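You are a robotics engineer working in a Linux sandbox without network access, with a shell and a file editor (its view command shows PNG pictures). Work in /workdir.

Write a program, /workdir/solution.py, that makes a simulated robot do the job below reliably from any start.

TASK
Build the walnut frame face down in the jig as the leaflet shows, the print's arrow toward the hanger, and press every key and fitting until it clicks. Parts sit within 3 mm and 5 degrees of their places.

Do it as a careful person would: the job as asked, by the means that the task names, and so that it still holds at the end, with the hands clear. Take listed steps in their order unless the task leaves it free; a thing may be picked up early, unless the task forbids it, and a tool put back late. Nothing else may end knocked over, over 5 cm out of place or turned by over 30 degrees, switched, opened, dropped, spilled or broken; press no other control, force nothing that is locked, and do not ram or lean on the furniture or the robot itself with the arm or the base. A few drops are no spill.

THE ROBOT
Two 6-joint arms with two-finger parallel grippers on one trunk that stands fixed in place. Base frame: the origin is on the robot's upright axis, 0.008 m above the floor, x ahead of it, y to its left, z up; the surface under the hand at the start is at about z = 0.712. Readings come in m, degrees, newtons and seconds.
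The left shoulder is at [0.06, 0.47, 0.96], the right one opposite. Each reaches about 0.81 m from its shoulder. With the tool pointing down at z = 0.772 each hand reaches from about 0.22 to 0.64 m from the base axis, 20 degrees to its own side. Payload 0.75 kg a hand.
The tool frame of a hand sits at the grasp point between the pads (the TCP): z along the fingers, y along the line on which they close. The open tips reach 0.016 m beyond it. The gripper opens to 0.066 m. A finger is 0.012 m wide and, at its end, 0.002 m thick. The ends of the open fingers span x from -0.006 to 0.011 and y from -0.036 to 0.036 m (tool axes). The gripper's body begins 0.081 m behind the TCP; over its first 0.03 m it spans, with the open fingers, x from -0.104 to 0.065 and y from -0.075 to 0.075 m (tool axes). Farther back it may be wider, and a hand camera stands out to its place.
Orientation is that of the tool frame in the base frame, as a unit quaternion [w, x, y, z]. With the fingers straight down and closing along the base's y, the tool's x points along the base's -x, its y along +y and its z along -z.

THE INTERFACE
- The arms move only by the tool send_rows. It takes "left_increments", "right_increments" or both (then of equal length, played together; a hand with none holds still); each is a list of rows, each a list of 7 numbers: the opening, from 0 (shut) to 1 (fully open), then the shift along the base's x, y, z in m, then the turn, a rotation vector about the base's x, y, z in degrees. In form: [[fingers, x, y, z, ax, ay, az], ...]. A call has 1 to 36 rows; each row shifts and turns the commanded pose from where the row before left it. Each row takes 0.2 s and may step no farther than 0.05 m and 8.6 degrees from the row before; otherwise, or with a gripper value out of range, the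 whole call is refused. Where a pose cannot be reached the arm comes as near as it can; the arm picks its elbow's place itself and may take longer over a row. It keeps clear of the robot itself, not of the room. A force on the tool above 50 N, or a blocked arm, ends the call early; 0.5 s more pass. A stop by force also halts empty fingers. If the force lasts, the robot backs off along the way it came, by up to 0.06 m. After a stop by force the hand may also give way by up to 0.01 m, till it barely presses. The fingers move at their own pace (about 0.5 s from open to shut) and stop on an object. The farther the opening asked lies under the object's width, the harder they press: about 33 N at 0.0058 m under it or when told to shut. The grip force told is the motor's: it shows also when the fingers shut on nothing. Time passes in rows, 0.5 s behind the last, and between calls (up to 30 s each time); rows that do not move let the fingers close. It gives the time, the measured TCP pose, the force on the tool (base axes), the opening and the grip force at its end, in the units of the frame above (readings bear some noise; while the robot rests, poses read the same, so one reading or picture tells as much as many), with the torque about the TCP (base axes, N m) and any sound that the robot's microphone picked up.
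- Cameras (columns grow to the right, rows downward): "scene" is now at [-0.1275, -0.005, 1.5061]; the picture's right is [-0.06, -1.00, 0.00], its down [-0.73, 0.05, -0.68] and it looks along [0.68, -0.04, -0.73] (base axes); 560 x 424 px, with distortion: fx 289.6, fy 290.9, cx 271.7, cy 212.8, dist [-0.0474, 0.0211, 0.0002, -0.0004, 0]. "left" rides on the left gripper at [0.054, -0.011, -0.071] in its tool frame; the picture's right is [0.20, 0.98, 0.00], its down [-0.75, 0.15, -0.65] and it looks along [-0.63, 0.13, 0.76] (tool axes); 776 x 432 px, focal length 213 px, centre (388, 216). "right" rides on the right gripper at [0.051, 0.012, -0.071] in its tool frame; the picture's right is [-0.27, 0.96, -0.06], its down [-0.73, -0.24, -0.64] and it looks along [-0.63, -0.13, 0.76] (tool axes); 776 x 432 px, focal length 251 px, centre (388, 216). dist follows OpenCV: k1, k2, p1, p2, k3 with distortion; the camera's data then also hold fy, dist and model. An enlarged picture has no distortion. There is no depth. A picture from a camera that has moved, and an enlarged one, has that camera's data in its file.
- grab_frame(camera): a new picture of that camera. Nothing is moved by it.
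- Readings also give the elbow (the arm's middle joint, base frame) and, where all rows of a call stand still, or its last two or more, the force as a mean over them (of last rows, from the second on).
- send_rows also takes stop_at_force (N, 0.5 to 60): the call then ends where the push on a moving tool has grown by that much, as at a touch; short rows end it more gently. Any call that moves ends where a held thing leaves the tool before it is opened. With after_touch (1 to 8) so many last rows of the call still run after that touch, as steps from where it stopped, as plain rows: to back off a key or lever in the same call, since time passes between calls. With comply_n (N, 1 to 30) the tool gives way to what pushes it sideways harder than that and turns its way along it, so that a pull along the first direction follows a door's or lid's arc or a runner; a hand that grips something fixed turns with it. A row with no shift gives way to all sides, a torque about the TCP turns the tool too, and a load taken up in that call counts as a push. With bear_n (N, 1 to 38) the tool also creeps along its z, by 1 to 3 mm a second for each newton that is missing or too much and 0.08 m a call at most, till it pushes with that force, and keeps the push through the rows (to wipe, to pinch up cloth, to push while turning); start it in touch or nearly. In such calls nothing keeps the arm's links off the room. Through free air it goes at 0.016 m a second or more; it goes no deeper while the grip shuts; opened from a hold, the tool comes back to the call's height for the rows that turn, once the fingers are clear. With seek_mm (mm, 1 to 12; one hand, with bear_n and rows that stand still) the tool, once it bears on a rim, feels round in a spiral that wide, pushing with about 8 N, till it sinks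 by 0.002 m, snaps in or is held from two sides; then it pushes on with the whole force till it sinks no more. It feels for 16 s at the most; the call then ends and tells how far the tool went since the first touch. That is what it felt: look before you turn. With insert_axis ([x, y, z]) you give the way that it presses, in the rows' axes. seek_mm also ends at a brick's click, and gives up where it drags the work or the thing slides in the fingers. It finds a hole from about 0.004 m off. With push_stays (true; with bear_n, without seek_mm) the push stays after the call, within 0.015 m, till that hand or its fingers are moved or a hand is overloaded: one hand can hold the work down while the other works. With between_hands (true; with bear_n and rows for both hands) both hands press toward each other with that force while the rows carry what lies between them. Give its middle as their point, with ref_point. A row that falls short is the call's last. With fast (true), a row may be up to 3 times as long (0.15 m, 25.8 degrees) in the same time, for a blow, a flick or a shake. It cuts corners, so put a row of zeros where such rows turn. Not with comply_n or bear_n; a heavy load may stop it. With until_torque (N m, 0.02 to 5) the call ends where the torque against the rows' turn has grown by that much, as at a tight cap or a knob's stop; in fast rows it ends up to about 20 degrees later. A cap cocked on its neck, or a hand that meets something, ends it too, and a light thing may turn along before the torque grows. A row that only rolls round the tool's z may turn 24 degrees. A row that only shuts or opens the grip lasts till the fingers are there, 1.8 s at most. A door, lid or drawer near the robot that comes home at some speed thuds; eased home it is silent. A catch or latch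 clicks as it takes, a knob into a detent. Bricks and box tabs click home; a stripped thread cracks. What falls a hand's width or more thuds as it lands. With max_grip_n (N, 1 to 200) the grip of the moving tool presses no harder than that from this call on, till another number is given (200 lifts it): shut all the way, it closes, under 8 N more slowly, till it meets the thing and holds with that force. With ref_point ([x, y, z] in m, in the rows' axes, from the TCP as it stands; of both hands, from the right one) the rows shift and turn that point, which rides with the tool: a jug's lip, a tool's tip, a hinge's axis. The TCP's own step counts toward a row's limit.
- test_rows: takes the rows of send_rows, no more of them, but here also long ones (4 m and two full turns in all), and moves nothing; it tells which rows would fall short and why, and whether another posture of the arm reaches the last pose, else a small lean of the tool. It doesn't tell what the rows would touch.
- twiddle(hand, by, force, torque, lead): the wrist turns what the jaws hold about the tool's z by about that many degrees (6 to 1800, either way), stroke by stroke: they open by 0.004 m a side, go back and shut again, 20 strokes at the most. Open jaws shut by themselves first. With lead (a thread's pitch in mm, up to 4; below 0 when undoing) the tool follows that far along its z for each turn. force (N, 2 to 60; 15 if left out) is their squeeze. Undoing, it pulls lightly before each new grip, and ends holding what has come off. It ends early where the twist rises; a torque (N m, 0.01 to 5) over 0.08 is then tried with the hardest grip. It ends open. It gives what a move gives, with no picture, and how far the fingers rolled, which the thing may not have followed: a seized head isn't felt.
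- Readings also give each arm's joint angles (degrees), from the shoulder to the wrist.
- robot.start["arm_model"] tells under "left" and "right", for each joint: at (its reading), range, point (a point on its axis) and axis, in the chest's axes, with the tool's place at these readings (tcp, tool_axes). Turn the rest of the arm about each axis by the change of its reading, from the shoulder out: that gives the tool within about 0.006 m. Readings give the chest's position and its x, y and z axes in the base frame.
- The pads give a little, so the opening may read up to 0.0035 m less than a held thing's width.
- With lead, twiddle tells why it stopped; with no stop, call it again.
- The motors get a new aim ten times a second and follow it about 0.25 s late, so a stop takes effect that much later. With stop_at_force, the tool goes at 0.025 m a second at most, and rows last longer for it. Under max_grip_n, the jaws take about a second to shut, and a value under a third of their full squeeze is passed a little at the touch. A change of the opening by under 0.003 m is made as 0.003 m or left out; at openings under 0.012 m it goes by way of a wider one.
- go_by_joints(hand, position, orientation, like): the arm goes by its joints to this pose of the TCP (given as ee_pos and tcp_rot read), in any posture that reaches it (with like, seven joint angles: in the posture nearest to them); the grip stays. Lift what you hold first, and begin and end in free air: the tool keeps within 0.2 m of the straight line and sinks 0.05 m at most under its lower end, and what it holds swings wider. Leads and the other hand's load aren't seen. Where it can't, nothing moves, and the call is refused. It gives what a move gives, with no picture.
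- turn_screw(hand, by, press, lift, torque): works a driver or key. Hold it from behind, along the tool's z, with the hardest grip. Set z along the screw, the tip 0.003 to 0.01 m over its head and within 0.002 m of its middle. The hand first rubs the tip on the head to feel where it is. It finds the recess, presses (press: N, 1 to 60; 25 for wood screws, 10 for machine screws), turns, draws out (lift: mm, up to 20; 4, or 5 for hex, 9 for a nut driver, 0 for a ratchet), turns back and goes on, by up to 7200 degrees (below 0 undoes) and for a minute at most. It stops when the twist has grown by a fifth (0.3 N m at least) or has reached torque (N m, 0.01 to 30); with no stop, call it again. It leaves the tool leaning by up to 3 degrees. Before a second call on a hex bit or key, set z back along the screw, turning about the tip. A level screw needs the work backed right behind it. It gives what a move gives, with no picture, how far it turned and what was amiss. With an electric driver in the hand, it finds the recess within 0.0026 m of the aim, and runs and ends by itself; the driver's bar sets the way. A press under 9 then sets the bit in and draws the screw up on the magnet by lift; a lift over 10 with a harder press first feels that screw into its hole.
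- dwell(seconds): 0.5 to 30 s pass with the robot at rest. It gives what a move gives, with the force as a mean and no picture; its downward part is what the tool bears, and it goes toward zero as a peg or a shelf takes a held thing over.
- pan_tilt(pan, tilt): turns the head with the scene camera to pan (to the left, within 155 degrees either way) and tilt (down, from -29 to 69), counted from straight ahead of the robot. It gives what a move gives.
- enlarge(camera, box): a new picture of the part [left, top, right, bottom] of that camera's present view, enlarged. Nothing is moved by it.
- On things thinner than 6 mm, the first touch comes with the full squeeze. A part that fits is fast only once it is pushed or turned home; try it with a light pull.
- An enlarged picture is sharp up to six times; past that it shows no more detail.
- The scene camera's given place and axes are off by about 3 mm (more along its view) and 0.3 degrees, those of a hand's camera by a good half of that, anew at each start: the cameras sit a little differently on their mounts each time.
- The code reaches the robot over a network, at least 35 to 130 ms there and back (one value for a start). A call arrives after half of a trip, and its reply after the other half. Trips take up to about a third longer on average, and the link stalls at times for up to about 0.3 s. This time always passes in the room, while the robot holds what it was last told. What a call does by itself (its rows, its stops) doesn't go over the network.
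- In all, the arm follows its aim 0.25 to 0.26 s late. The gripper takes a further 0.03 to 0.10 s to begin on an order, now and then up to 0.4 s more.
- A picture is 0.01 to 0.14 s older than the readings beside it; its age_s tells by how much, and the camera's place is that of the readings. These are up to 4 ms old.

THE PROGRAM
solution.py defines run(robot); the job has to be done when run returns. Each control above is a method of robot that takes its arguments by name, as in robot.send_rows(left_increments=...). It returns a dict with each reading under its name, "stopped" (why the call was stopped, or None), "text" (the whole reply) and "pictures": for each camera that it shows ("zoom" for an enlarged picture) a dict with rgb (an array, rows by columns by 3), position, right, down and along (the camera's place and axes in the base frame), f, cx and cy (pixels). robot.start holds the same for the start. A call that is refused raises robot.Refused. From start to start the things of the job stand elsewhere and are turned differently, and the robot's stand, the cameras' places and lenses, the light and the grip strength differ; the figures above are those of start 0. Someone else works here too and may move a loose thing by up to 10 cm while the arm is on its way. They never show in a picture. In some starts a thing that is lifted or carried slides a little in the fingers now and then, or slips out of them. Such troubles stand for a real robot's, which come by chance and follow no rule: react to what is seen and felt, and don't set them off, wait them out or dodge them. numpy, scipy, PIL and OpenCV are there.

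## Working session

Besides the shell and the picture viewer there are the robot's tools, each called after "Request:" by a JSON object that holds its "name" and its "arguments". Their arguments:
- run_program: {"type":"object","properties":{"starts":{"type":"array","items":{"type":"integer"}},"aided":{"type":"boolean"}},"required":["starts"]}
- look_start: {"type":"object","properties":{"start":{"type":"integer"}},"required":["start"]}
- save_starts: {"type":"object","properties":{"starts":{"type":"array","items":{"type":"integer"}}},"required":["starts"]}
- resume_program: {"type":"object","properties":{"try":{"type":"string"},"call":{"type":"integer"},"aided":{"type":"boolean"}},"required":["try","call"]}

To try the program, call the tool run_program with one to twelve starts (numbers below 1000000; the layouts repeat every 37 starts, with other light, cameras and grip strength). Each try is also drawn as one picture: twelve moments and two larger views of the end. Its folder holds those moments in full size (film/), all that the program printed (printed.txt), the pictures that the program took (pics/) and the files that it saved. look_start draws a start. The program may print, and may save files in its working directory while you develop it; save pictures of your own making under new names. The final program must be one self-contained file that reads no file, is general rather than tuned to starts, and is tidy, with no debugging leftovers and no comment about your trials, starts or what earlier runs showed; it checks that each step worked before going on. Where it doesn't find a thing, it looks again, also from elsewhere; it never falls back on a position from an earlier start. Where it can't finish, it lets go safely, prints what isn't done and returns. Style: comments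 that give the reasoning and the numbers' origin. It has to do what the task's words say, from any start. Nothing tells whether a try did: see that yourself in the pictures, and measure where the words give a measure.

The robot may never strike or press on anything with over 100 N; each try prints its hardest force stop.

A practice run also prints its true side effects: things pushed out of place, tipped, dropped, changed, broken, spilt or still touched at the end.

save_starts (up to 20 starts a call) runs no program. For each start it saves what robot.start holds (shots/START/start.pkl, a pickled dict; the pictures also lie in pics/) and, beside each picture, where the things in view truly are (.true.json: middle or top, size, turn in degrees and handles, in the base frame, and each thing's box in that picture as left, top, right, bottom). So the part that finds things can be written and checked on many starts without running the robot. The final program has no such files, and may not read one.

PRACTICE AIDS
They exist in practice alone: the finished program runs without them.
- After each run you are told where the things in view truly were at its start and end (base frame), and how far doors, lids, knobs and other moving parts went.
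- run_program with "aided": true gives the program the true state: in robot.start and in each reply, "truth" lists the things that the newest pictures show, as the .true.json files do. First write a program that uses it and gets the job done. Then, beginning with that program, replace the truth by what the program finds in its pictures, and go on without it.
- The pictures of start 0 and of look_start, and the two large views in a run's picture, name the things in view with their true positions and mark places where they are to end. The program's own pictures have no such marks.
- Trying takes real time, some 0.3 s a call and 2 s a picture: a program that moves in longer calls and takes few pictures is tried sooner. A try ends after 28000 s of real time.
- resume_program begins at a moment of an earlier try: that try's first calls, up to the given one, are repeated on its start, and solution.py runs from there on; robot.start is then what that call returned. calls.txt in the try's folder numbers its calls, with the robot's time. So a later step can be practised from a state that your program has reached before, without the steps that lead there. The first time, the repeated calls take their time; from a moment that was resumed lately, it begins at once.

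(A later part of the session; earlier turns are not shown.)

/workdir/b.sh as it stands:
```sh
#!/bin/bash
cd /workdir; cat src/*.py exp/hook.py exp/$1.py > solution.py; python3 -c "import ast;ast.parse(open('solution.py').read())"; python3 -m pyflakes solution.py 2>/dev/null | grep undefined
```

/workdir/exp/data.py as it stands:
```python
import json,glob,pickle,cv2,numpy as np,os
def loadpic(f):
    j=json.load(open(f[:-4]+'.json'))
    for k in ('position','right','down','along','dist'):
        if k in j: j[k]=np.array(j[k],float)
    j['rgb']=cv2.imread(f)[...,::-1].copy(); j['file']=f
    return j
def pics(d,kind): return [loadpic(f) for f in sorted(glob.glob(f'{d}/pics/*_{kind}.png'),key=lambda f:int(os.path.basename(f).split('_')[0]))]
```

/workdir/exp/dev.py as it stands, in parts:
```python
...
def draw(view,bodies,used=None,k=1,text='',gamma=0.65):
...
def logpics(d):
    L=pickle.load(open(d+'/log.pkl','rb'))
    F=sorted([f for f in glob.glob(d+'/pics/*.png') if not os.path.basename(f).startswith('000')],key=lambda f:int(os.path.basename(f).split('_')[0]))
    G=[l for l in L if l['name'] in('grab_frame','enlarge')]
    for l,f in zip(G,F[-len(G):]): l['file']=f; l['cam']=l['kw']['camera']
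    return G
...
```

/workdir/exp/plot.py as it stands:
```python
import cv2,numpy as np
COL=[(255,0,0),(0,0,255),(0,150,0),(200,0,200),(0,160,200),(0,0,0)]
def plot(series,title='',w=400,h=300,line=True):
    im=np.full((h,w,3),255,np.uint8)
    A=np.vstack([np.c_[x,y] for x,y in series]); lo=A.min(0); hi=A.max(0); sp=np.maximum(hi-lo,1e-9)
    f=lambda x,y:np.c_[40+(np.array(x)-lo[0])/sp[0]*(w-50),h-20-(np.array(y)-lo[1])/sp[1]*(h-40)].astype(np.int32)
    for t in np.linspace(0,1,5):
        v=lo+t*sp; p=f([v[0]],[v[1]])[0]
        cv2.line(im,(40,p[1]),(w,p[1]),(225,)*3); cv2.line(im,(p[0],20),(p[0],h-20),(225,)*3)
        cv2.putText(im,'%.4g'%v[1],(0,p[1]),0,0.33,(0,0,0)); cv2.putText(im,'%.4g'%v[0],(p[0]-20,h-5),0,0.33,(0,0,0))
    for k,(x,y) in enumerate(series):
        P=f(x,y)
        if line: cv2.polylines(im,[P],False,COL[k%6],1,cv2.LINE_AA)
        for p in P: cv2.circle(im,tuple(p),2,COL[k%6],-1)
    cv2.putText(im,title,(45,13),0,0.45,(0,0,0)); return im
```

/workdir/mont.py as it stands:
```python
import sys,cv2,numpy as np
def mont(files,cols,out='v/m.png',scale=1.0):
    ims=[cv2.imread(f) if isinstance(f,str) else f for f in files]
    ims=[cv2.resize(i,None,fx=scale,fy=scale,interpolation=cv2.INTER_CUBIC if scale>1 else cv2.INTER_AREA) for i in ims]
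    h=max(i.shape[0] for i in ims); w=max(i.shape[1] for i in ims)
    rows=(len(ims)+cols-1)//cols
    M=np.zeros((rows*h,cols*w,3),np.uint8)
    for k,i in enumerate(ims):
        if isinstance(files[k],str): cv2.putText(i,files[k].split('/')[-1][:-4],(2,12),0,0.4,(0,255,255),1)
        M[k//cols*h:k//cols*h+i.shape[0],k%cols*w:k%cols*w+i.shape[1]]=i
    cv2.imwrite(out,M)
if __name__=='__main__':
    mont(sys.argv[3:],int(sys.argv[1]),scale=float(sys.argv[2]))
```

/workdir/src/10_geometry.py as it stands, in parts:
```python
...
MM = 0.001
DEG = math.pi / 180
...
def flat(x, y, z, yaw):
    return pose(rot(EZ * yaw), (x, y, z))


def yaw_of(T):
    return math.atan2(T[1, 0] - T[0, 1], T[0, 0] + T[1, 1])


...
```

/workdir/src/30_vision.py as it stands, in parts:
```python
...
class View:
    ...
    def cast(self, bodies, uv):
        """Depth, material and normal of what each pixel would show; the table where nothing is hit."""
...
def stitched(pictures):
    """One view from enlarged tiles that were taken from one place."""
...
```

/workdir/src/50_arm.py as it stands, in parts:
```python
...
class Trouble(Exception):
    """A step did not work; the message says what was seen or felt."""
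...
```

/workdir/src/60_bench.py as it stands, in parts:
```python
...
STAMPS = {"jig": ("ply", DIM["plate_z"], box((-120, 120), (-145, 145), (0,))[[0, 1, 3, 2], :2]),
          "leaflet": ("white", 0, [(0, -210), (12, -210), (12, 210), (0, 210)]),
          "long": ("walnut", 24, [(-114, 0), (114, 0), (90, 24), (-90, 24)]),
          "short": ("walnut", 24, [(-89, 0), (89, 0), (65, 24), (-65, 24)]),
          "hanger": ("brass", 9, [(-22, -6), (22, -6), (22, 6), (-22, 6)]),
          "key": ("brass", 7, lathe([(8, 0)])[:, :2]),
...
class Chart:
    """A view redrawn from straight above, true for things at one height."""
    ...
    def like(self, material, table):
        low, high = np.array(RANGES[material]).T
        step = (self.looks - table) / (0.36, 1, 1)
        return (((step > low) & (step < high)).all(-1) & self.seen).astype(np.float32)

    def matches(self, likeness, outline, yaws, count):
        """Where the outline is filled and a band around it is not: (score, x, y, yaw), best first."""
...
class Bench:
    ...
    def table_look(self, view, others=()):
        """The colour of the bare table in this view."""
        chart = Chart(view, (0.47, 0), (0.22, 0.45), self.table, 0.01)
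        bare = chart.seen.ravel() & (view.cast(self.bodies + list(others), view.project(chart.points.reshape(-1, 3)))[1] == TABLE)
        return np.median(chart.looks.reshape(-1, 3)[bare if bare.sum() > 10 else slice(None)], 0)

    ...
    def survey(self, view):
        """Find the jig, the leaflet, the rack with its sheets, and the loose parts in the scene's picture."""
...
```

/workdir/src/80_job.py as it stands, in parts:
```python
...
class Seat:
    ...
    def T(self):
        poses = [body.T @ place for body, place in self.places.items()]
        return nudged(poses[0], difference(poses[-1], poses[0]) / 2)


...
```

```bash
cd /workdir && cat src/20_shapes.py src/30_vision.py
```

```text
# ---------------------------------------------------------------------------------------------
# The kit. Sizes are in mm for a 228 x 178 mm frame, taken from enlarged pictures of the parts.
# The whole kit is larger or smaller by one common scale, which is measured at run time.
# ---------------------------------------------------------------------------------------------

# Typical colours. Only the direction of the colour step across an edge is relied on.
COLOURS = {"table": (88, 116, 105), "ply": (185, 155, 110), "steel": (175, 170, 165),
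           "walnut": (160, 118, 108), "brass": (170, 138, 35), "black": (36, 36, 38),
           "white": (205, 205, 200), "card": (200, 195, 175), "board": (170, 148, 108),
           "glass": (120, 150, 140), "finger": (22, 22, 22), "unknown": (100, 100, 100)}
MATERIALS = list(COLOURS)

DIM = dict(plate_x=120, plate_y=145, plate_z=17.6, stop_x=90.2, stop_y=115.2, stop_w=12.7, stop_l=40, stop_z=12,
           long=228, short=178, width=30, top=24, ledge=11.8, height=24, notch_at=16.8, notch_a=2.9, notch_b=5.1,
           notch_d=7.9, stud_at=17, stud_r=2.2, stud_z=8, key_l=6.8, key_a=2.5, key_b=4.4, key_z=14,
           button_r=12, button_z=12, buffer_r=7.5, buffer_t=5, buffer_m=11, buffer_z=13.5,
           boss_at=16, boss_r=6, boss_z=11, bar_lo=9, bar_hi=10.8, bar_w=5.9, tooth=2.5,
           sheet_x=64, sheet_y=89, sheet_z=3, pane_z=2.5, window_x=43, window_y=68, hanger_x=30, buffer_x=-34, buffer_y=59,
           rack_x=78, rack_y=75, rack_z=8, rail_in=2, rail_out=10, rail_z=26, slot=40,
           tip_a=-1.1, tip_b=8.8, tip_z=16, tip_t=1.7, root_a=-24.6, root_b=21.7, root_t=31.6, root_in=6.4, tip_in=0)


def box(x, y, z):
    return np.array(list(itertools.product(x, y, z)), float)


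def prism(outline, z0, z1):
    return np.array([(x, y, z) for z in (z0, z1) for x, y in outline], float)


def lathe(profile, x=0.0, y=0.0, sides=28):
    a = np.arange(sides) * 2 * math.pi / sides
    return np.array([(x + r * c, y + r * s, z) for r, z in profile for c, s in zip(np.cos(a), np.sin(a))])


def stud(x, y, z, height):
    D = DIM
    return lathe([(D["stud_r"], z), (D["stud_r"], z + height - 2.5), (1.2, z + height)], x, y, 16), "steel"


def jig_pieces():
    """Origin in the middle of the plate's top; the long sides run along y."""
    D = DIM
    pieces = [(box((-D["plate_x"], D["plate_x"]), (-D["plate_y"], D["plate_y"]), (-D["plate_z"], 0)), "ply")]
    x, y, w, l, z = D["stop_x"], D["stop_y"], D["stop_w"], D["stop_l"], D["stop_z"]
    for sign in itertools.product((1, -1), (1, -1), (1,)):
        for heights, material in (((0, z - 0.1), "ply"), ((z - 0.1, z), "steel")):    # their sides mirror the plate
            pieces.append((box((x - l, x + w), (y, y + w), heights) * sign, material))
            pieces.append((box((x, x + w), (y - l, y), heights) * sign, material))
    return pieces


def moulding_pieces(length):
    """Origin in the middle of the outer bottom edge; x along it, y toward the frame's middle."""
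    D = DIM
    h, w, t = length / 2, D["width"], D["top"]
    pieces = [(prism([(-h, 0), (h, 0), (h - w, w), (w - h, w)], 0, D["ledge"]), "walnut")]

    def mitre(along, deep):
        return h - (along + deep) / 2 ** 0.5, (along - deep) / 2 ** 0.5

    c, a, b, d = D["notch_at"], D["notch_a"], D["notch_b"], D["notch_d"]
    p, q = mitre(c - b, d), mitre(c + b, d)
    outlines = [[(h, 0), mitre(c - a, 0), p, (p[0], 0)], [mitre(c + a, 0), (h - t, t), (q[0] - 6, t), q]]
    outlines += [[(-x, y) for x, y in o] for o in outlines]
    half = [(p[0], 0), p, q, (q[0] - 6, t)]
    outlines.append(half + [(-x, y) for x, y in half])
    pieces += [(prism(o, D["ledge"], D["height"]), "walnut") for o in outlines]
    return pieces + [stud(0, D["stud_at"], D["height"], D["stud_z"])]


def key_pieces():
    D = DIM
    l, a, b = D["key_l"], D["key_a"], D["key_b"]
    return [(prism([(0, -a), (s * l, -b), (s * l, b), (0, a)], 0, D["key_z"]), "brass") for s in (1, -1)]


def hanger_pieces():
    """Two bosses on the x axis and a bar between them, with its teeth toward -y."""
    D = DIM
    w = D["bar_w"]
    pieces = [(lathe([(D["boss_r"], 0), (D["boss_r"], D["boss_z"])], s * D["boss_at"]), "brass") for s in (1, -1)]
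    pieces.append((box((-D["boss_at"], D["boss_at"]), (D["tooth"] - w, w), (D["bar_lo"], D["bar_hi"])), "brass"))
    pieces.append((box((-D["boss_at"], D["boss_at"]), (-w, D["tooth"] - w), (D["bar_lo"], D["bar_hi"])), "unknown"))
    return pieces


def sheet_pieces(kind):
    """Origin in the middle of the face that will lie down; x toward the edge that will be the top."""
    D = DIM
    x, y, z = D["sheet_x"], D["sheet_y"], (0, D["pane_z" if kind == "pane" else "sheet_z"])
    if kind == "mount":
        a, b = D["window_x"], D["window_y"]
        return [(box(xs, ys, z) * (s, s, 1), "card") for xs, ys in (((a, x), (-y, y)), ((-a, a), (b, y))) for s in (1, -1)]
    pieces = [(box((-x, x), (-y, y), z), {"pane": "glass", "print": "white", "backing": "board"}[kind])]
    if kind == "backing":
        spots = (D["hanger_x"], D["boss_at"]), (D["buffer_x"], D["buffer_y"])
        pieces += [stud(a, s * b, z[1], 6) for a, b in spots for s in (1, -1)]
    return pieces


def rack_pieces():
    """A base with a pair of rails for each of four slots. Origin in the middle of its bottom."""
    D = DIM
    y = (-D["rack_y"], D["rack_y"])
    rails = [box(k * D["slot"] + s * np.array([D["rail_in"], D["rail_out"]]), y, (D["rack_z"], D["rail_z"]))
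             for k in (-1.5, -0.5, 0.5, 1.5) for s in (1, -1)]
    return [(p, "ply") for p in [box((-D["rack_x"], D["rack_x"]), y, (0, D["rack_z"]))] + rails]


@functools.lru_cache(maxsize=None)
def make_shape(kind, scale):
    D = DIM
    pieces, spacing = {
        "jig": lambda: (jig_pieces(), 4),
        "long": lambda: (moulding_pieces(D["long"]), 2.5),
        "short": lambda: (moulding_pieces(D["short"]), 2.5),
        "key": lambda: (key_pieces(), 1),
        "button": lambda: ([(lathe([(D["button_r"] - 0.7, 0), (D["button_r"], 0.7), (D["button_r"], D["button_z"] - 0.7), (D["button_r"] - 0.7, D["button_z"])]), "black")], 2),
        "buffer": lambda: ([(lathe([(D["buffer_r"], 0), (D["buffer_r"], D["buffer_m"]), (D["buffer_t"], D["buffer_z"])]), "white")], 1.5),
        "hanger": lambda: (hanger_pieces(), 1.5),
        "rack": lambda: (rack_pieces(), 5),
    }.get(kind, lambda: (sheet_pieces(kind), 3))()
    return Shape([Solid(p * scale * MM, m) for p, m in pieces], spacing * scale * MM)


@functools.lru_cache(maxsize=None)
def finger_shape(opening):
    """Both fingers in the tool frame: an exact tip, and a generous hull that only hides things."""
    D = DIM
    solids = []
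    for side in (1, -1):
        def section(z, grow=0.0):
            k = (D["tip_z"] - z) / 66
            return box((D["tip_a"] + k * (D["root_a"] - D["tip_a"]) - grow, D["tip_b"] + k * (D["root_b"] - D["tip_b"]) + grow),
                       (D["tip_in"] + k * D["root_in"], D["tip_t"] + k * (D["root_t"] - D["tip_t"]) + grow), (z,))
        for points, material in ((np.r_[section(D["tip_z"]), section(-15)], "finger"),
                                 (np.r_[section(-15), section(-48, 4), section(-80, -4)], "unknown")):
            solids.append(Solid((points * MM + EY * opening / 2) * (1, side, 1), material))
    return Shape(solids, 1.2 * MM)



@functools.lru_cache(maxsize=None)
def hand_shape(opening, oversize):
    """The whole hand in the tool frame: the fingers; and rail, camera, bracket and wrist, so many mm oversize."""
    blocks = [np.r_[box((-21, 21), (-35, 35), (-111, -81)), box((-14, 14), (-75, 75), (-105, -81))],
              np.r_[box((47, 65), (-21, 21), (-87, -66)), box((20,), (-15, 15), (-107, -85))],
              np.r_[box((-104,), (-22, 22), (-120, -92)), box((-25,), (-22, 22), (-145, -109))],
              box((-26, 26), (-31, 31), (-210, -115))]
    blocks = [(b[:, None] + box(*[(-oversize, oversize)] * 3)).reshape(-1, 3) for b in blocks]
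    return Shape(finger_shape(opening).solids + [Solid(b * MM, "unknown") for b in blocks], 5 * MM, 2 * MM)

# ---------------------------------------------------------------------------------------------
# Vision. The models' visible edges are drawn into a picture, and poses are moved until these
# edges lie on the picture's own.
# ---------------------------------------------------------------------------------------------

TABLE, FINGER, UNKNOWN, GLASS = (MATERIALS.index(m) for m in ("table", "finger", "unknown", "glass"))
# Log brightness (played down, since shadows change it), red - green and yellow - blue.
OPPONENT = np.array([[0.12, 0.12, 0.12], [1, -1, 0], [0.5, 0.5, -1]], np.float32)


def opponent(rgb):
    return np.log(np.asarray(rgb, np.float32) + 10) @ OPPONENT.T


LOOKS = opponent([COLOURS[m] for m in MATERIALS])


class View:
    """A picture without distortion. T is the pose of what carries the camera, mount its pose on that."""

    def __init__(self, picture, T=None, mount=np.eye(4), hand=None):
        self.rgb = picture["rgb"].astype(np.float32)
        self.size = np.array(self.rgb.shape[1::-1])
        self.f, self.centre = picture["f"], np.array([picture["cx"], picture["cy"]]) - 0.5
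        self.T = camera_pose(picture) if T is None else T
        self.mount, self.hand = mount, hand

    @property
    def camera(self):
        return self.T @ self.mount

    def outer(self, body):
        """Camera from the frame in which the body's pose is given."""
        return inv(self.mount if body.hand is not None and body.hand == self.hand else self.camera)

    def pixels(self, X):
        return self.centre + self.f * X[..., :2] / np.maximum(X[..., 2:], 1e-4)

    def project(self, points):
        return self.pixels(apply(inv(self.camera), points))

    def rays(self, uv):
        xy = (np.asarray(uv, float) - self.centre) / self.f
        return np.concatenate([xy, np.ones_like(xy[..., :1])], -1)

    def on_plane(self, uv, z):
        C = self.camera
        d = self.rays(uv) @ C[:3, :3].T
        return C[:3, 3] + d * (z - C[2, 3]) / np.minimum(d[..., 2:], -1e-3)

    def inside(self, uv, margin=0):
        return ((uv >= margin) & (uv <= self.size - 1 - margin)).all(-1)

    def sample(self, uv):
        return cv2.remap(self.rgb, uv.astype(np.float32), None, cv2.INTER_LINEAR, borderMode=cv2.BORDER_REPLICATE)

    def cast(self, bodies, uv):
        """Depth, material and normal of what each pixel would show; the table where nothing is hit."""
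        rays = self.rays(uv)
        n = len(rays)
        depth, material, normal = np.full(n, 9.0), np.full(n, TABLE), np.zeros((n, 3))
        length2 = (rays ** 2).sum(1)
        for body in bodies:
            T = self.outer(body) @ body.T
            c = apply(T, body.shape.centre)
            near = np.flatnonzero(c @ c - (rays @ c) ** 2 / length2 < body.shape.radius ** 2)
            if not len(near):
                continue
            eye, local = inv(T)[:3, 3], rays[near] @ T[:3, :3]
            for solid in body.shape.solids:
                c = solid.centre - eye
                some = np.flatnonzero(c @ c - (local @ c) ** 2 / length2[near] < solid.radius ** 2)
                if not len(some):
                    continue
                slope = local[some] @ solid.normals.T + 1e-15
                t = -(solid.normals @ eye + solid.offsets) / slope
                entries = np.where(slope < 0, t, -9)
                face, entry = entries.argmax(1), entries.max(1)
                index = near[some]
                hit = (entry <= np.where(slope > 0, t, 9).min(1)) & (entry > 0) & (entry < depth[index])
                index = index[hit]
                depth[index], material[index] = entry[hit], solid.material
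                normal[index] = solid.normals[face[hit]] @ T[:3, :3].T
        return depth, material, normal


class Edges:
    """The edge points of one body that should show in a view, among the other bodies."""

    def __init__(self, view, body, bodies, spacing=3.0):
        self.view, self.body = view, body
        T = view.outer(body) @ body.T
        X = apply(T, body.shape.points)
        uv = view.pixels(X)
        index = np.flatnonzero((X[:, 2] > 0.02) & view.inside(uv, 4))
        X, uv = X[index], uv[index]
        step = view.pixels(X + 1e-4 * body.shape.directions[index] @ T[:3, :3].T) - uv
        normal = unit(step)[:, ::-1] * (1, -1)
        solid = [b for b in bodies if b is body or b.kind != "pane"]      # the pane hides nothing
        keep = np.flatnonzero(view.cast(solid, uv)[0] > X[:, 2] - 0.4 * MM)
        index, X, uv, normal = index[keep], X[keep], uv[keep], normal[keep]
        # What lies just beside each point, and a little farther out, tells what kind of edge it is.
        beside = uv + np.array([-3, -0.2, 0.2, 3])[:, None, None] * normal
        depth, material, facing = view.cast(solid, beside.reshape(-1, 2))
        depth, material, facing = depth.reshape(4, -1), material.reshape(4, -1), facing.reshape(4, -1, 3)
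        alike = (facing[:-1] * facing[1:]).sum(-1)
        border = material[1] != material[2]
        crease = (alike[1] < 0.85) & (alike[0] > 0.9) & (alike[2] > 0.9)
        blind = (material == UNKNOWN) | ((material == FINGER) & (body.kind != "fingers"))
        keep = np.flatnonzero((border | (crease & (body.kind not in ("fingers", "pane")))) & ~blind.any(0))
        cell = np.floor(uv[keep] / spacing) @ (1, 4096)
        keep = keep[np.unique(cell, return_index=True)[1]]
        self.index, self.X, self.uv, self.normal = index[keep], X[keep], uv[keep], normal[keep]
        self.border = border[keep]
        self.step = LOOKS[material[2, keep]] - LOOKS[material[1, keep]]
        self.step[(material[1:3, keep] == GLASS).any(0)] *= 0.55     # it only tints what lies behind it

    def __len__(self):
        return len(self.index)

    def measure(self, reach, count=4):
        """Along each normal, find the likeliest few edges: their offsets (pixels) and merits (0 to 1)."""
        r = int(reach) + 4
        along = self.normal[:, ::-1] * (1, -1)
        grid = self.uv[:, None] + np.arange(-r, r + 1)[:, None] * self.normal[:, None]
        profile = np.mean([self.view.sample(grid + k * along[:, None]) for k in (-2, -1, 0, 1, 2)], 0)
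        change = profile[:, 2:] - profile[:, :-2]
        grey = change.mean(-1, keepdims=True)
        slope = np.sqrt(grey[..., 0] ** 2 + 2 * ((change - grey) ** 2).sum(-1))
        before, peak, after = slope[:, 1:-3], slope[:, 2:-2], slope[:, 3:-1]
        # A contrast of a fifth counts as half a sure edge; grain gives about a twentieth.
        contrast = peak / (profile[:, 3:-3].mean(-1) + 25)
        merit = contrast ** 2 / (contrast ** 2 + 0.12 ** 2) * ((peak >= before) & (peak > after))
        looks = opponent(profile)
        seen = (looks[:, 6:] + looks[:, 5:-1] - looks[:, 1:-5] - looks[:, :-6]) / 2
        size = (self.step ** 2).sum(1)[:, None]
        agrees = (seen * self.step[:, None]).sum(-1) / np.maximum(size, 1e-6)
        merit *= np.where(size > 0.02, np.clip(0.15 + agrees / 0.45, 0.03, 1), 0.7)
        best = np.argsort(-merit, 1)[:, :count]
        before, peak, after, self.merit = (np.take_along_axis(a, best, 1) for a in (before, peak, after, merit))
        self.offset = best - (r - 3) + np.clip((after - before) / np.maximum(4 * peak - 2 * before - 2 * after, 1e-6), -.5, .5)

    def support(self, within=1.2):
        """For each point, how surely the picture has an edge there."""
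        return (self.merit * (np.abs(self.offset) < within + 0.25 * MM * self.view.f / self.X[:, 2:])).max(1)

    def gradient(self):
        """Pixels along the normal for each metre that a point moves, in camera axes."""
        X, n = self.X, self.normal
        return self.view.f / X[:, 2:] * np.c_[n, -(n * X[:, :2]).sum(1) / X[:, 2]]

    def jacobian(self, outer, T):
        """Pixels along the normal for a twist of pose T, which is given in the frame `outer`."""
        g = self.gradient() @ outer[:3, :3]
        return np.c_[g, np.cross(apply(inv(outer), self.X) - T[:3, 3], g)]


def spread(xy=0.0, z=0.0, tilt=0.0, yaw=0.0):
    """Standard deviations of a pose, given in mm and degrees, as columns of twists."""
    return np.diag([xy * MM, xy * MM, z * MM, tilt * DEG, tilt * DEG, yaw * DEG])


def fit(views, bodies, used, free, reaches=(12, 4)):
    """Move the free things until the used bodies' edges match the views.

    free lists (things, spread): bodies or views that move together, and how far they may be off.
    Returns, for each used body, the share of its edge points found in the pictures and their number.
    """
    start = [[thing.T.copy() for thing in things] for things, _ in free]
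    cuts = np.cumsum([0] + [s.shape[1] for _, s in free])
    z = np.zeros(cuts[-1])
    found = {body: [np.zeros(0)] for body in used}
    for reach in reaches:
        sets = [e for e in (Edges(v, b, bodies) for v in views for b in used) if len(e)]
        if not sets:
            break
        blocks = []
        for e in sets:
            e.measure(reach)
            J = np.zeros((len(e), len(z)))
            for k, (things, basis) in enumerate(free):
                rides = e.body.hand is not None and e.body.hand == e.view.hand
                sign = (e.body in things) - (e.view in things and not rides)
                if sign:
                    J[:, cuts[k]:cuts[k + 1]] = sign * e.jacobian(e.view.outer(e.body), things[0].T) @ basis
            blocks.append(J)
        J = np.concatenate(blocks)
        offset, merit = np.concatenate([e.offset for e in sets]), np.concatenate([e.merit for e in sets])
        # An edge is good to a third of a pixel and the model to 0.15 mm. Neighbouring points share
        # these errors, so that a body counts for about 25 independent points at most.
        noise = np.concatenate([np.hypot(0.35, 0.15 * MM * e.view.f / e.X[:, 2]) for e in sets])
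        share = np.concatenate([np.full(len(e), 1 / (3 + len(e) / 25)) for e in sets])
        z0 = z.copy()
        for width in np.geomspace(reach * 0.7, 0.7, 14):
            sigma = np.hypot(width, noise)[:, None]
            w = merit * np.exp(-0.5 * ((offset - (J @ (z - z0))[:, None]) / sigma) ** 2)
            total = w.sum(1)
            aim = (w * offset).sum(1) / (total + 1e-12) + J @ z0
            w = total / (total + 0.25) * share / (noise ** 2 + (0.2 * width) ** 2)
            z = np.linalg.solve((J.T * w) @ J + np.eye(len(z)), (J.T * w) @ aim)
        fit.information = (J.T * w) @ J + np.eye(len(z))
        for k, (things, basis) in enumerate(free):
            move = nudged(start[k][0], basis @ z[cuts[k]:cuts[k + 1]]) @ inv(start[k][0])
            for thing, T in zip(things, start[k]):
                thing.T = move @ T
        found = {body: [np.zeros(0)] for body in used}
        for e, block in zip(sets, blocks):
            e.offset = e.offset - (block @ (z - z0))[:, None]
            found[e.body].append(e.support() > 0.3)
    found = {body: np.concatenate(f) for body, f in found.items()}
    return {body: (f.sum() / max(len(f), 1), len(f)) for body, f in found.items()}


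def slide(view, sets, reach, coarse=2):
    """The pixel shift, up to reach, at which these edge points match best, and that match (0 to 1)."""
    if getattr(view, "coarse", None) != coarse:
        small = cv2.resize(view.rgb, None, fx=1 / coarse, fy=1 / coarse, interpolation=cv2.INTER_AREA)
        looks = cv2.GaussianBlur(opponent(small), (0, 0), 1.0)
        view.coarse = coarse
        view.slopes = np.dstack([cv2.Sobel(looks, -1, 1, 0), cv2.Sobel(looks, -1, 0, 1)]) * (3.2 / 8)
    uv, normal, step = (np.concatenate([getattr(e, a) for e in sets]) for a in ("uv", "normal", "step"))
    size = (step ** 2).sum(1)
    some = np.flatnonzero(size > 0.02)
    if len(some) < 8:
        return np.zeros(2), 0.0
    some = some[::len(some) // 120 + 1]
    r = int(reach / coarse) + 1
    padded = np.pad(view.slopes, ((r, r + 1), (r, r + 1), (0, 0)))
    score = np.zeros((2 * r + 1, 2 * r + 1), np.float32)
    for i in some:
        u, v = np.round((uv[i] + 0.5) / coarse - 0.5).astype(int)
        weights = (np.outer(normal[i], step[i]).ravel() / size[i]).astype(np.float32)
        score += np.clip(padded[v:v + 2 * r + 1, u:u + 2 * r + 1] @ weights, -0.2, 0.5)
    v, u = np.unravel_index(score.argmax(), score.shape)
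    return (np.array([u, v]) - r) * float(coarse), float(score.max()) / len(some) / 0.5


def aim_camera(view, bodies, used, reach, rolls=(0,), scales=(1,)):
    """A coarse search for the camera's own error: all shifts, at some rolls and distances."""
    T0, best = view.T, (-1, view.T)
    eye, focus = view.camera[:3, 3], np.mean([b.middle for b in used], 0)
    for roll, scale in itertools.product(rolls, scales):
        view.T = shift(focus + (eye - focus) * scale) @ turn(unit(focus - eye) * roll * DEG) @ shift(-eye) @ T0
        sets = [Edges(view, b, bodies, 6) for b in used]
        move, score = slide(view, sets, reach)
        if score > best[0] and sum(map(len, sets)):
            mean = np.concatenate([e.uv for e in sets]).mean(0)
            a, b = unit(view.rays([mean + move, mean]))
            best = score, view.camera @ turn(np.cross(a, b)) @ inv(view.mount)
    view.T = best[1]
    return best[0]


def camera_pose(picture):
    return pose(orthonormal(np.c_[picture["right"], picture["down"], picture["along"]]), picture["position"])


def read_pose(reply, side):
    w, *v = reply[side + "_tcp_rot"]
    return pose(rot(2 * math.atan2(norm(v), w) * unit(v)), reply[side + "_ee_pos"])



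def stitched(pictures):
    """One view from enlarged tiles that were taken from one place."""
    f = pictures[0]["f"]
    corners = np.array([(np.array(c) - (p["cx"], p["cy"])) * f / p["f"]
                        for p in pictures for c in ((0, 0), p["rgb"].shape[1::-1])])
    origin, size = corners.min(0), tuple(np.ptp(corners, axis=0).astype(int).tolist())
    rgb = np.zeros((size[1], size[0], 3), np.uint8)
    for p in pictures:
        k = f / p["f"]
        M = np.c_[k * np.eye(2), k * (0.5 - np.array([p["cx"], p["cy"]])) - origin - 0.5]
        covered = cv2.warpAffine(np.ones(p["rgb"].shape[:2], np.uint8), M, size, flags=cv2.INTER_NEAREST) > 0
        rgb[covered] = cv2.warpAffine(p["rgb"], M, size, flags=cv2.INTER_CUBIC, borderMode=cv2.BORDER_REPLICATE)[covered]
    return View(dict(pictures[0], rgb=rgb, cx=-origin[0], cy=-origin[1]))
```

```bash
cd /workdir
cat exp/fake.py exp/sim.py exp/f28.py; sed -n 1,80p exp/dev.py; ls runs/027_start15/pics
```

```text
from dev import *
class Fake:
    Refused=KeyError
    def __init__(s,k): s.start=pickle.load(open('/workdir/shots/%d/start.pkl'%k,'rb'))
def fake_worker(k,B):
    w=Worker(Fake(k)); w.bench=B
    for a in w.arms: a.bench=B
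    return w
if __name__=='__main__':
    v,B=pickle.load(open('/tmp/f14.pkl','rb'))[0]; w=fake_worker(0,B)
    t=time.time(); print(w.left.room(w.left.joints),time.time()-t)
    for a,p in ((w.left,(0.45,0.3,0.8)),(w.right,(0.45,0.0,0.8)),(w.right,(.25,-.58,1.02))):
        t=time.time(); P=a.route(a.within_reach(pose(tool_axes(-30*a.sign,10),p))); print(len(P),time.time()-t,len(a.rows(P,.04)))
def offline(d,n):
    link=Link(Fake(0)); L=pickle.load(open('/workdir/runs/%s/log.pkl'%d,'rb')); link.readings=[l for l in L if l['n']==n][0]['last']
    class U(pickle.Unpickler):
        def persistent_load(self,i): return link if i=='link' else globals()[i[6:]]
    return U(open('/workdir/runs/%s/state%d.pkl'%(d,n),'rb')).load()
def views_of(w,run):
    """call number -> view, with the calibrated chain and no trim"""
    G={l['n']:l for l in logpics('/workdir/runs/'+run)}
    def get(n):
        l=G[n]; w.link.readings=l['last']
        if l['cam']=='scene': v=View(loadpic(l['file'])); v.T=w.eye; return v,None
        a=getattr(w,l['cam']); a.trim=np.eye(4); return View(loadpic(l['file']),a.pose,a.mount,a.side),a
    return get
"""Kinematic stand-in for the robot: catches Python errors and planning failures."""
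from fake import *
import dev,traceback
VERBOSE=[0]
dev.note=lambda *a:VERBOSE[0] and print(*a)
dev.snap=lambda *a,**k:None
class Sim:
    Refused=KeyError
    def __init__(s,w):
        s.w=w; s.start=w.link.robot.start; s.r=dict(w.link.readings); s.n=0; s.rows=0; w.link.robot=s
        s.q={a:a.joints for a in w.arms}; s.c={a:a.command.copy() for a in w.arms}
    def send_rows(s,**kw):
        s.n+=1; s.r=dict(s.r,stopped=None,text='',heard=None)
        for a in s.w.arms:
            rows=kw.get(a.side+'_increments')
            if not rows: continue
            T=a.nominal.tool(s.c[a])
            for r in rows:
                assert norm(r[1:4])<=0.05 and norm(r[4:])<=8.6,r
                s.rows+=1; T=nudged(T,np.r_[r[1:4],np.radians(r[4:])]); c=a.nominal.solve(T,s.c[a])
                if c is None or (c<a.nominal.low).any() or (c>a.nominal.high).any(): s.r['text']='out of reach'; print('CMD LIMIT',None if c is None else (c/DEG).round()); continue
                s.c[a]=c; s.q[a]=np.clip(s.q[a],c+a.SAG-a.PLAY,c+a.SAG+a.PLAY)
            if getattr(s,'stop',None) is not None: s.q[a]=s.stop; s.r['heard']=s.heard
            T=a.nominal.tool(s.q[a]); v=rotvec(T); an=norm(v); s.r[a.side+'_ee_pos']=T[:3,3]; s.r[a.side+'_tcp_rot']=np.r_[np.cos(an/2),np.sin(an/2)*unit(v)]
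            s.r[a.side+'_joint angles']=np.insert(s.q[a],2,0)/DEG
            o=rows[-1][0]*WIDEST
            if o==0 and not a.held:
                P=a.trim@a.chain.tool(s.q[a]); y=np.linspace(-.03,.03,241)
                for b in s.w.bench.of(*LOOSE,*SHEETS)+[x.held.at(x.pose@x.held.T) for x in s.w.arms if x.held]:
                    for x,z in itertools.product((-1,4,9),(.0158,.013,.0115,.01)):
                        hit=y[b.distance(apply(P,np.c_[y*0+x*MM,y,y*0+z]))<0]
                        if len(hit): o=max(o,np.ptp(hit)+.00025)
            elif o==0: o=s.r[a.side+'_grip_width']
            s.r[a.side+'_grip_width']=o
        return s.r
    def grab_frame(s,camera): s.n+=1; p=s.w.lens if camera=='scene' else s.start['pictures'][camera]; return dict(pictures={camera:dict(p,rgb=p['rgb']*0)})
    def enlarge(s,camera,box): return dict(pictures=dict(zoom=s.grab_frame(camera)['pictures'][camera]))
_f=Arm.follow
def follow(self,path,push=None,*a,**k):
    S=self.link.robot; S.stop=None if push is None else path[-1]; S.heard=None
    if push is not None and norm(push)>8: S.stop=self.joints
    if push is not None and norm(push)>29: S.heard='snap'
    r=_f(self,path,push,*a,**k); S.stop=None; return r
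Arm.follow=follow
dev.fit=lambda views,bodies,used,*a,**k:{b:(1.0,200) for b in used}
Worker.spot=lambda *a:True
def tb(): print(*[l.strip()[:110].replace('File "/workdir/src/','') for l in traceback.format_exc().splitlines() if l.startswith("  File") or not l.startswith(" ")][-5:])
_rub=Arm.rub
def rub(self,offsets,force,point=TIP):
    _rub(self,offsets,force,point); return self.straight(shift(-3*MM*EZ)@self.pose,-EZ)
Arm.rub=rub
def tb(): print(*[l.strip()[:110].replace('File "/workdir/src/','').replace('.py", line',':') for l in traceback.format_exc().splitlines() if ('/src/' in l and l.startswith("  File")) or not l.startswith((" ","Trace"))][-5:])
from sim import *
import copy as cp
D=pickle.load(open('/tmp/f14.pkl','rb'))
ref=offline('020_start3',281)
for k in [int(a) for a in sys.argv[1:]] or range(12):
    v,B=D[k]
    for b in B.of('jig','rack',*LOOSE,*SHEETS): b.shape=make_shape(b.kind,B.scale)
    w=fake_worker(k,B); w.lens,w.eye=ref.lens,ref.eye; S=Sim(w); t=time.time(); takes=[0]
    _t=Worker.take
    def take(self,p,h): takes[0]+=1; return _t(self,p,h)
    w.take=take.__get__(w)
    def search(kind): raise KeyError('hidden '+kind)
    w.search=search
    for name,m,thing in w.steps():
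        try: m(thing)
        except Exception as e:
            if isinstance(e,KeyError) or (isinstance(e,AttributeError) and 'part' in str(e)): continue
            print(k,name,getattr(thing,'T',np.eye(4))[:2,3],end=' '); tb()
            for a in w.arms:
                if a.held: a.held=None
            if 'moulding' in name: break
    print(k,'calls',S.n,'rows',S.rows,'takes',takes[0],'%.0fs'%(time.time()-t),flush=True)
import sys,glob,os,time,pickle,json
sys.path.insert(0,'/workdir/exp'); sys.path.insert(0,'/workdir')
for _f in sorted(glob.glob('/workdir/src/*.py')): exec(compile(open(_f).read(),_f,'exec'))
from data import loadpic,pics
from mont import mont
from plot import plot
np.set_printoptions(precision=2,suppress=True,linewidth=200)
def draw(view,bodies,used=None,k=1,text='',gamma=0.65):
    im=(255*(view.rgb[...,::-1]/255.)**gamma).astype(np.uint8).copy()
    if k!=1: im=cv2.resize(im,None,fx=k,fy=k,interpolation=cv2.INTER_CUBIC)
    for b in used or bodies:
        e=Edges(view,b,bodies)
        if not len(e): continue
        e.measure(3)
        for p,s in zip(e.uv,e.support()):
            cv2.circle(im,tuple(np.round(((p+.5)*k-.5)*16).astype(int)),10,(0,255,0) if s>0.3 else (0,0,255),-1,cv2.LINE_AA,4)
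    cv2.putText(im,text,(3,14),0,0.5,(0,255,255)); return im
def tw(t): return np.r_[t[:3]/MM,t[3:]/DEG]
def logpics(d):
    L=pickle.load(open(d+'/log.pkl','rb'))
    F=sorted([f for f in glob.glob(d+'/pics/*.png') if not os.path.basename(f).startswith('000')],key=lambda f:int(os.path.basename(f).split('_')[0]))
    G=[l for l in L if l['name'] in('grab_frame','enlarge')]
    for l,f in zip(G,F[-len(G):]): l['file']=f; l['cam']=l['kw']['camera']
    return G
from scipy.spatial import cKDTree
def refine(items,names,maker,reach=4,prior=2.0):
    """items: (views, body, bodies, basis, arg) with the body's own pose free by basis. One Gauss-Newton step on DIM."""
    H=np.eye(len(names))/prior**2; g=np.zeros(len(names)); cache={}
    for views,body,bodies,basis,arg in items:
        if arg not in cache:
            P=maker(arg); dP=[]
            key=lambda S:np.c_[S.points,np.abs(S.directions)*1e-3]
            for n in names:
                DIM[n]+=0.005; Q=maker(arg); DIM[n]-=0.005
                d,i=cKDTree(key(Q)).query(key(P)); D=(Q.points[i]-P.points)/0.005; D[d>5e-5]=0; dP.append(D)
            cache[arg]=P,np.array(dP)
        body.shape,dP=cache[arg]; A=[];B=[];O=[];M=[]
        for v in views:
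            e=Edges(v,body,bodies)
            if not len(e): continue
            e.measure(reach); T=v.outer(body)@body.T
            A.append(np.einsum('nj,knj->nk',e.gradient()@T[:3,:3],dP[:,e.index])); B.append(e.jacobian(v.outer(body),body.T)@basis); O.append(e.offset); M.append(e.merit)
        if not A: continue
        A,B,O,M=map(np.concatenate,(A,B,O,M)); w=M*np.exp(-.5*(O/(reach*0.5))**2); t=w.sum(1); r=(w*O).sum(1)/(t+1e-9); w=t/(t+.25)/(3+len(t)/50)/0.5**2
        Bi=np.linalg.inv((B.T*w)@B+np.eye(B.shape[1])); AB=(A.T*w)@B
        H+=(A.T*w)@A-AB@Bi@AB.T; g+=(A.T*w)@r-AB@Bi@((B.T*w)@r)
    C=np.linalg.inv(H); d=C@g
    for n,x in zip(names,d): DIM[n]+=x
    cache={}
    for views,body,bodies,basis,arg in items:
        if arg not in cache: cache[arg]=maker(arg)
        body.shape=cache[arg]
    return ' '.join('%s=%.2f(%.2f)'%(n,DIM[n],s) for n,s in zip(names,np.sqrt(np.diag(C))))
KIND={'long moulding':'long','short moulding':'short','dovetail key':'key','retaining button':'button','wall buffer':'buffer','sawtooth hanger':'hanger'}
def truth_bodies(T,s=None):
    s=s or [t for t in T if t['name']=='long moulding'][0]['size'][0]/0.228; S={}; out=[]
    for t in T:
        k=KIND.get(t['name'])
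        if not k: continue
        if k not in S: S[k]=make_shape(k,s)
        P=flat(*t['centre'],t['yaw']*DEG)@shift(-S[k].centre); b=Body(k,S[k],P); b.truth=t; out.append(b)
    return out,s
def crop(view,bodies,b,size=180,pad=1.25,at=None,rad=None,text='',raw=False):
    X=b.middle if at is None else at; c=view.project(X) if b.hand is None else view.pixels(apply(view.outer(b),X)); Z=apply(view.outer(b),X)[2]
    r=(rad or b.shape.radius)*pad*view.f/Z; k=size/2/r
    M=np.array([[k,0,size/2-.5-k*c[0]],[0,k,size/2-.5-k*c[1]]])
    im=cv2.warpAffine((255*(view.rgb[...,::-1]/255.)**0.65).astype(np.uint8),M,(size,size),flags=cv2.INTER_CUBIC)
    if not raw:
      for bb in ([b] if at is None else bodies):
        e=Edges(view,bb,bodies)
        if len(e):
            e.measure(3)
            for p,s in zip(e.uv@M[:,:2].T+M[:,2],e.support()): cv2.circle(im,tuple(np.round(p*16).astype(int)),12,(0,255,0) if s>0.3 else (0,0,255),-1,cv2.LINE_AA,4)
    cv2.putText(im,text,(2,11),0,0.38,(0,255,255)); return im
000_left.json
000_left.png
000_right.json
000_right.png
000_scene.json
000_scene.png
002_scene.json
002_scene.png
006_zoom.json
006_zoom.png
007_zoom.json
007_zoom.png
008_zoom.json
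008_zoom.png
009_zoom.json
009_zoom.png
010_zoom.json
010_zoom.png
011_zoom.json
011_zoom.png
012_zoom.json
012_zoom.png
013_zoom.json
013_zoom.png
```

```bash
cd /workdir && cat > exp/f30.py <<'EOF'
from dev import *
def ov(run):
    G=logpics('/workdir/runs/'+run); return stitched([loadpic(l['file']) for l in G[1:9]])
if __name__=='__main__':
    v=ov('027_start15'); B=Bench()
    try: B.survey(v)
    except Exception as e: print(e)
    print(B.jig.T[:3,3],yaw_of(B.jig.T)/DEG)
    im=draw(v,[B.jig]); cv2.imwrite('v/a.png',cv2.resize(im,None,fx=0.7,fy=0.7,interpolation=cv2.INTER_AREA))
EOF
python3 exp/f30.py
```

```text
the jig's edges were not seen
[ 0.45 -0.01  0.78] -30.851184601080398
```

View /workdir/v/a.png

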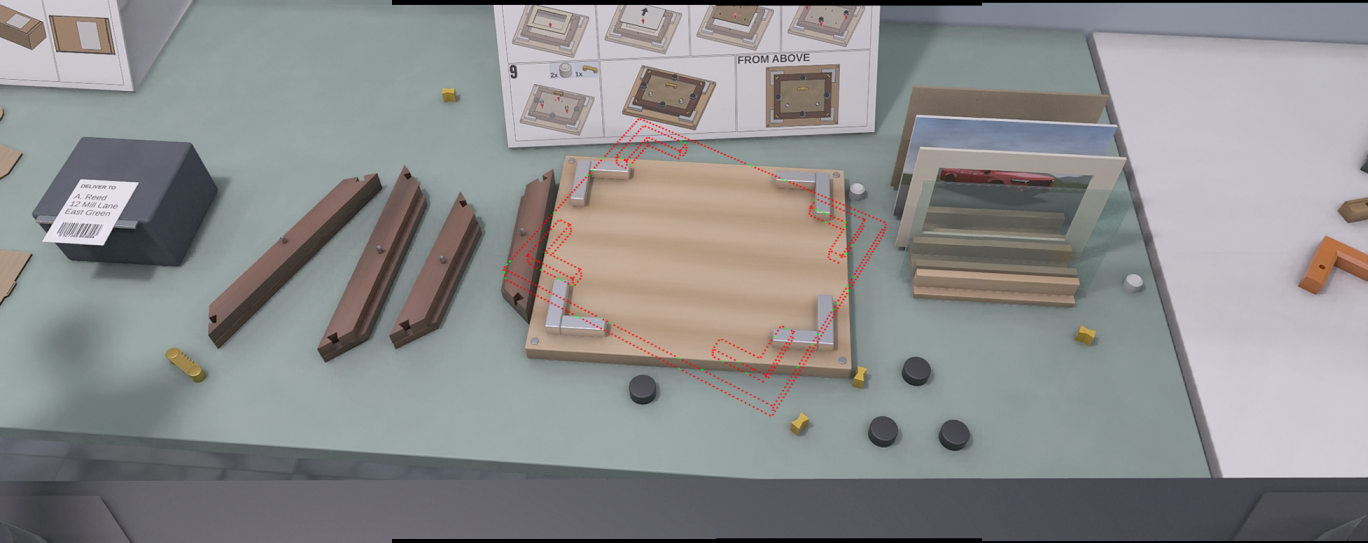

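```bash
cd /workdir && cat > exp/f31.py <<'EOF'
from f30 import *
v=ov('027_start15'); B=Bench(); table=B.table_look(v)
chart=Chart(v,(0.5,0),(0.3,0.4),B.table+0.0176,3*MM); L=chart.like('ply',table)
for s in (0.93,1,1.07,1.14): print(s,chart.matches(L,np.array(STAMPS['jig'][2])*MM*s,np.radians(range(-30,31,3)),1))
ims=[cv2.cvtColor((L*255).astype(np.uint8),cv2.COLOR_GRAY2BGR)]
cv2.imwrite('v/b.png',ims[0])
v=ov('027_start20'); B=Bench(); B.survey(v); im=draw(v,B.bodies); a=cv2.resize(im,None,fx=0.7,fy=0.7,interpolation=cv2.INTER_AREA)
v=ov('027_start18'); B=Bench(); B.survey(v); im=draw(v,B.bodies); b=cv2.resize(im,a.shape[1::-1],interpolation=cv2.INTER_AREA)
cv2.imwrite('v/a.png',np.vstack([a,b]))
EOF
python3 exp/f31.py
```

```text
0.93 [(np.float64(0.7479653358459473), np.float64(0.47900000000000026), np.float64(-0.012999999999999678), np.float64(-0.47123889803846897))]
1 [(np.float64(0.7350228428840637), np.float64(0.48200000000000026), np.float64(-0.009999999999999676), np.float64(-0.5235987755982988))]
1.07 [(np.float64(0.8221350312232971), np.float64(0.47600000000000026), np.float64(-0.009999999999999676), np.float64(-0.05235987755982989))]
1.14 [(np.float64(0.7225371599197388), np.float64(0.46700000000000025), np.float64(-0.018999999999999684), np.float64(-0.05235987755982989))]
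```

View /workdir/v/a.png

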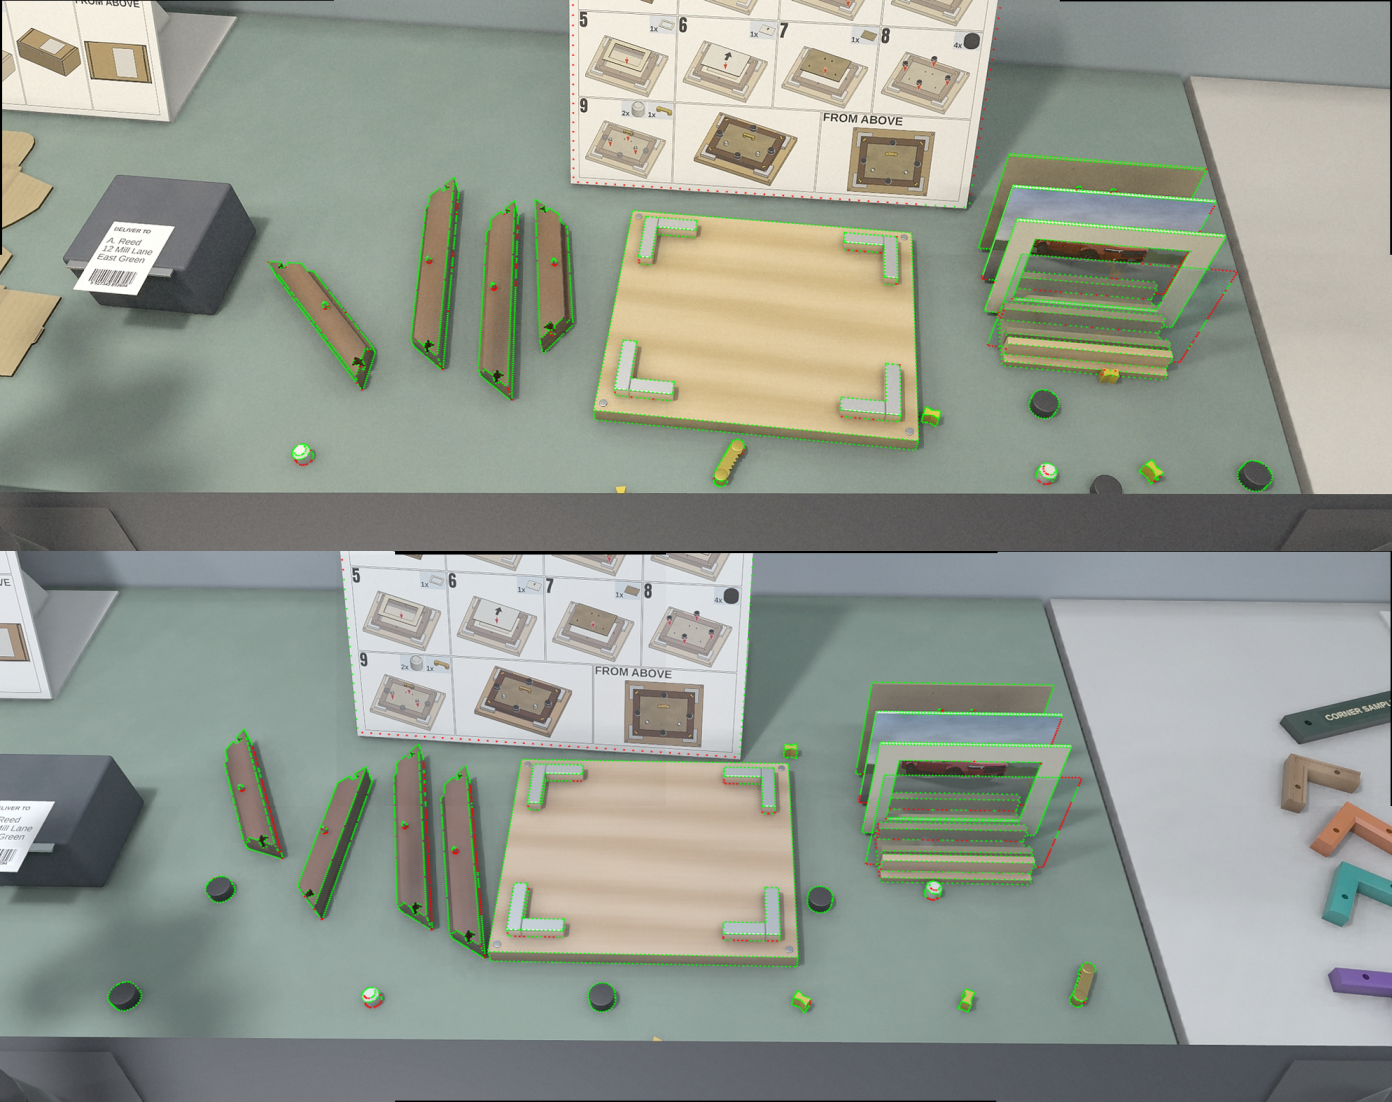

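```bash
cd /workdir && ./rep <<'EOF'
@@@ 60
        def stamp(kind, middle, half, yaws):
...
            return flat(*found[0][1:3], self.table + height * MM, found[0][3])
===
        def stamp(kind, middle, half, yaws, sizes=(1,)):
            material, height, outline = STAMPS[kind]
            chart = Chart(view, middle, half, self.table + height * MM, 3 * MM)
            likeness = chart.like(material, table)
            found = sum((chart.matches(likeness, np.array(outline) * size * MM, np.radians(yaws), 1) for size in sizes), [])
            if not found:
                raise Trouble(f"the {kind} was not seen")
            _, x, y, yaw = max(found)
            return flat(x, y, self.table + height * MM, yaw)
@@@ 60
range(-30, 31, 3)))
===
range(-30, 31, 3), (0.88, 0.94, 1, 1.06, 1.12)))
@@@ 80
view.cast(bench.bodies + list(riders), uv[some])[0] == 9
===
view.cast([*bench.bodies, bench.platform, *riders], uv[some])[0] == 9
EOF
python3 exp/f30.py; ./b.sh e16
```

```text
[ 0.48 -0.01  0.74] -4.19295670622261
```

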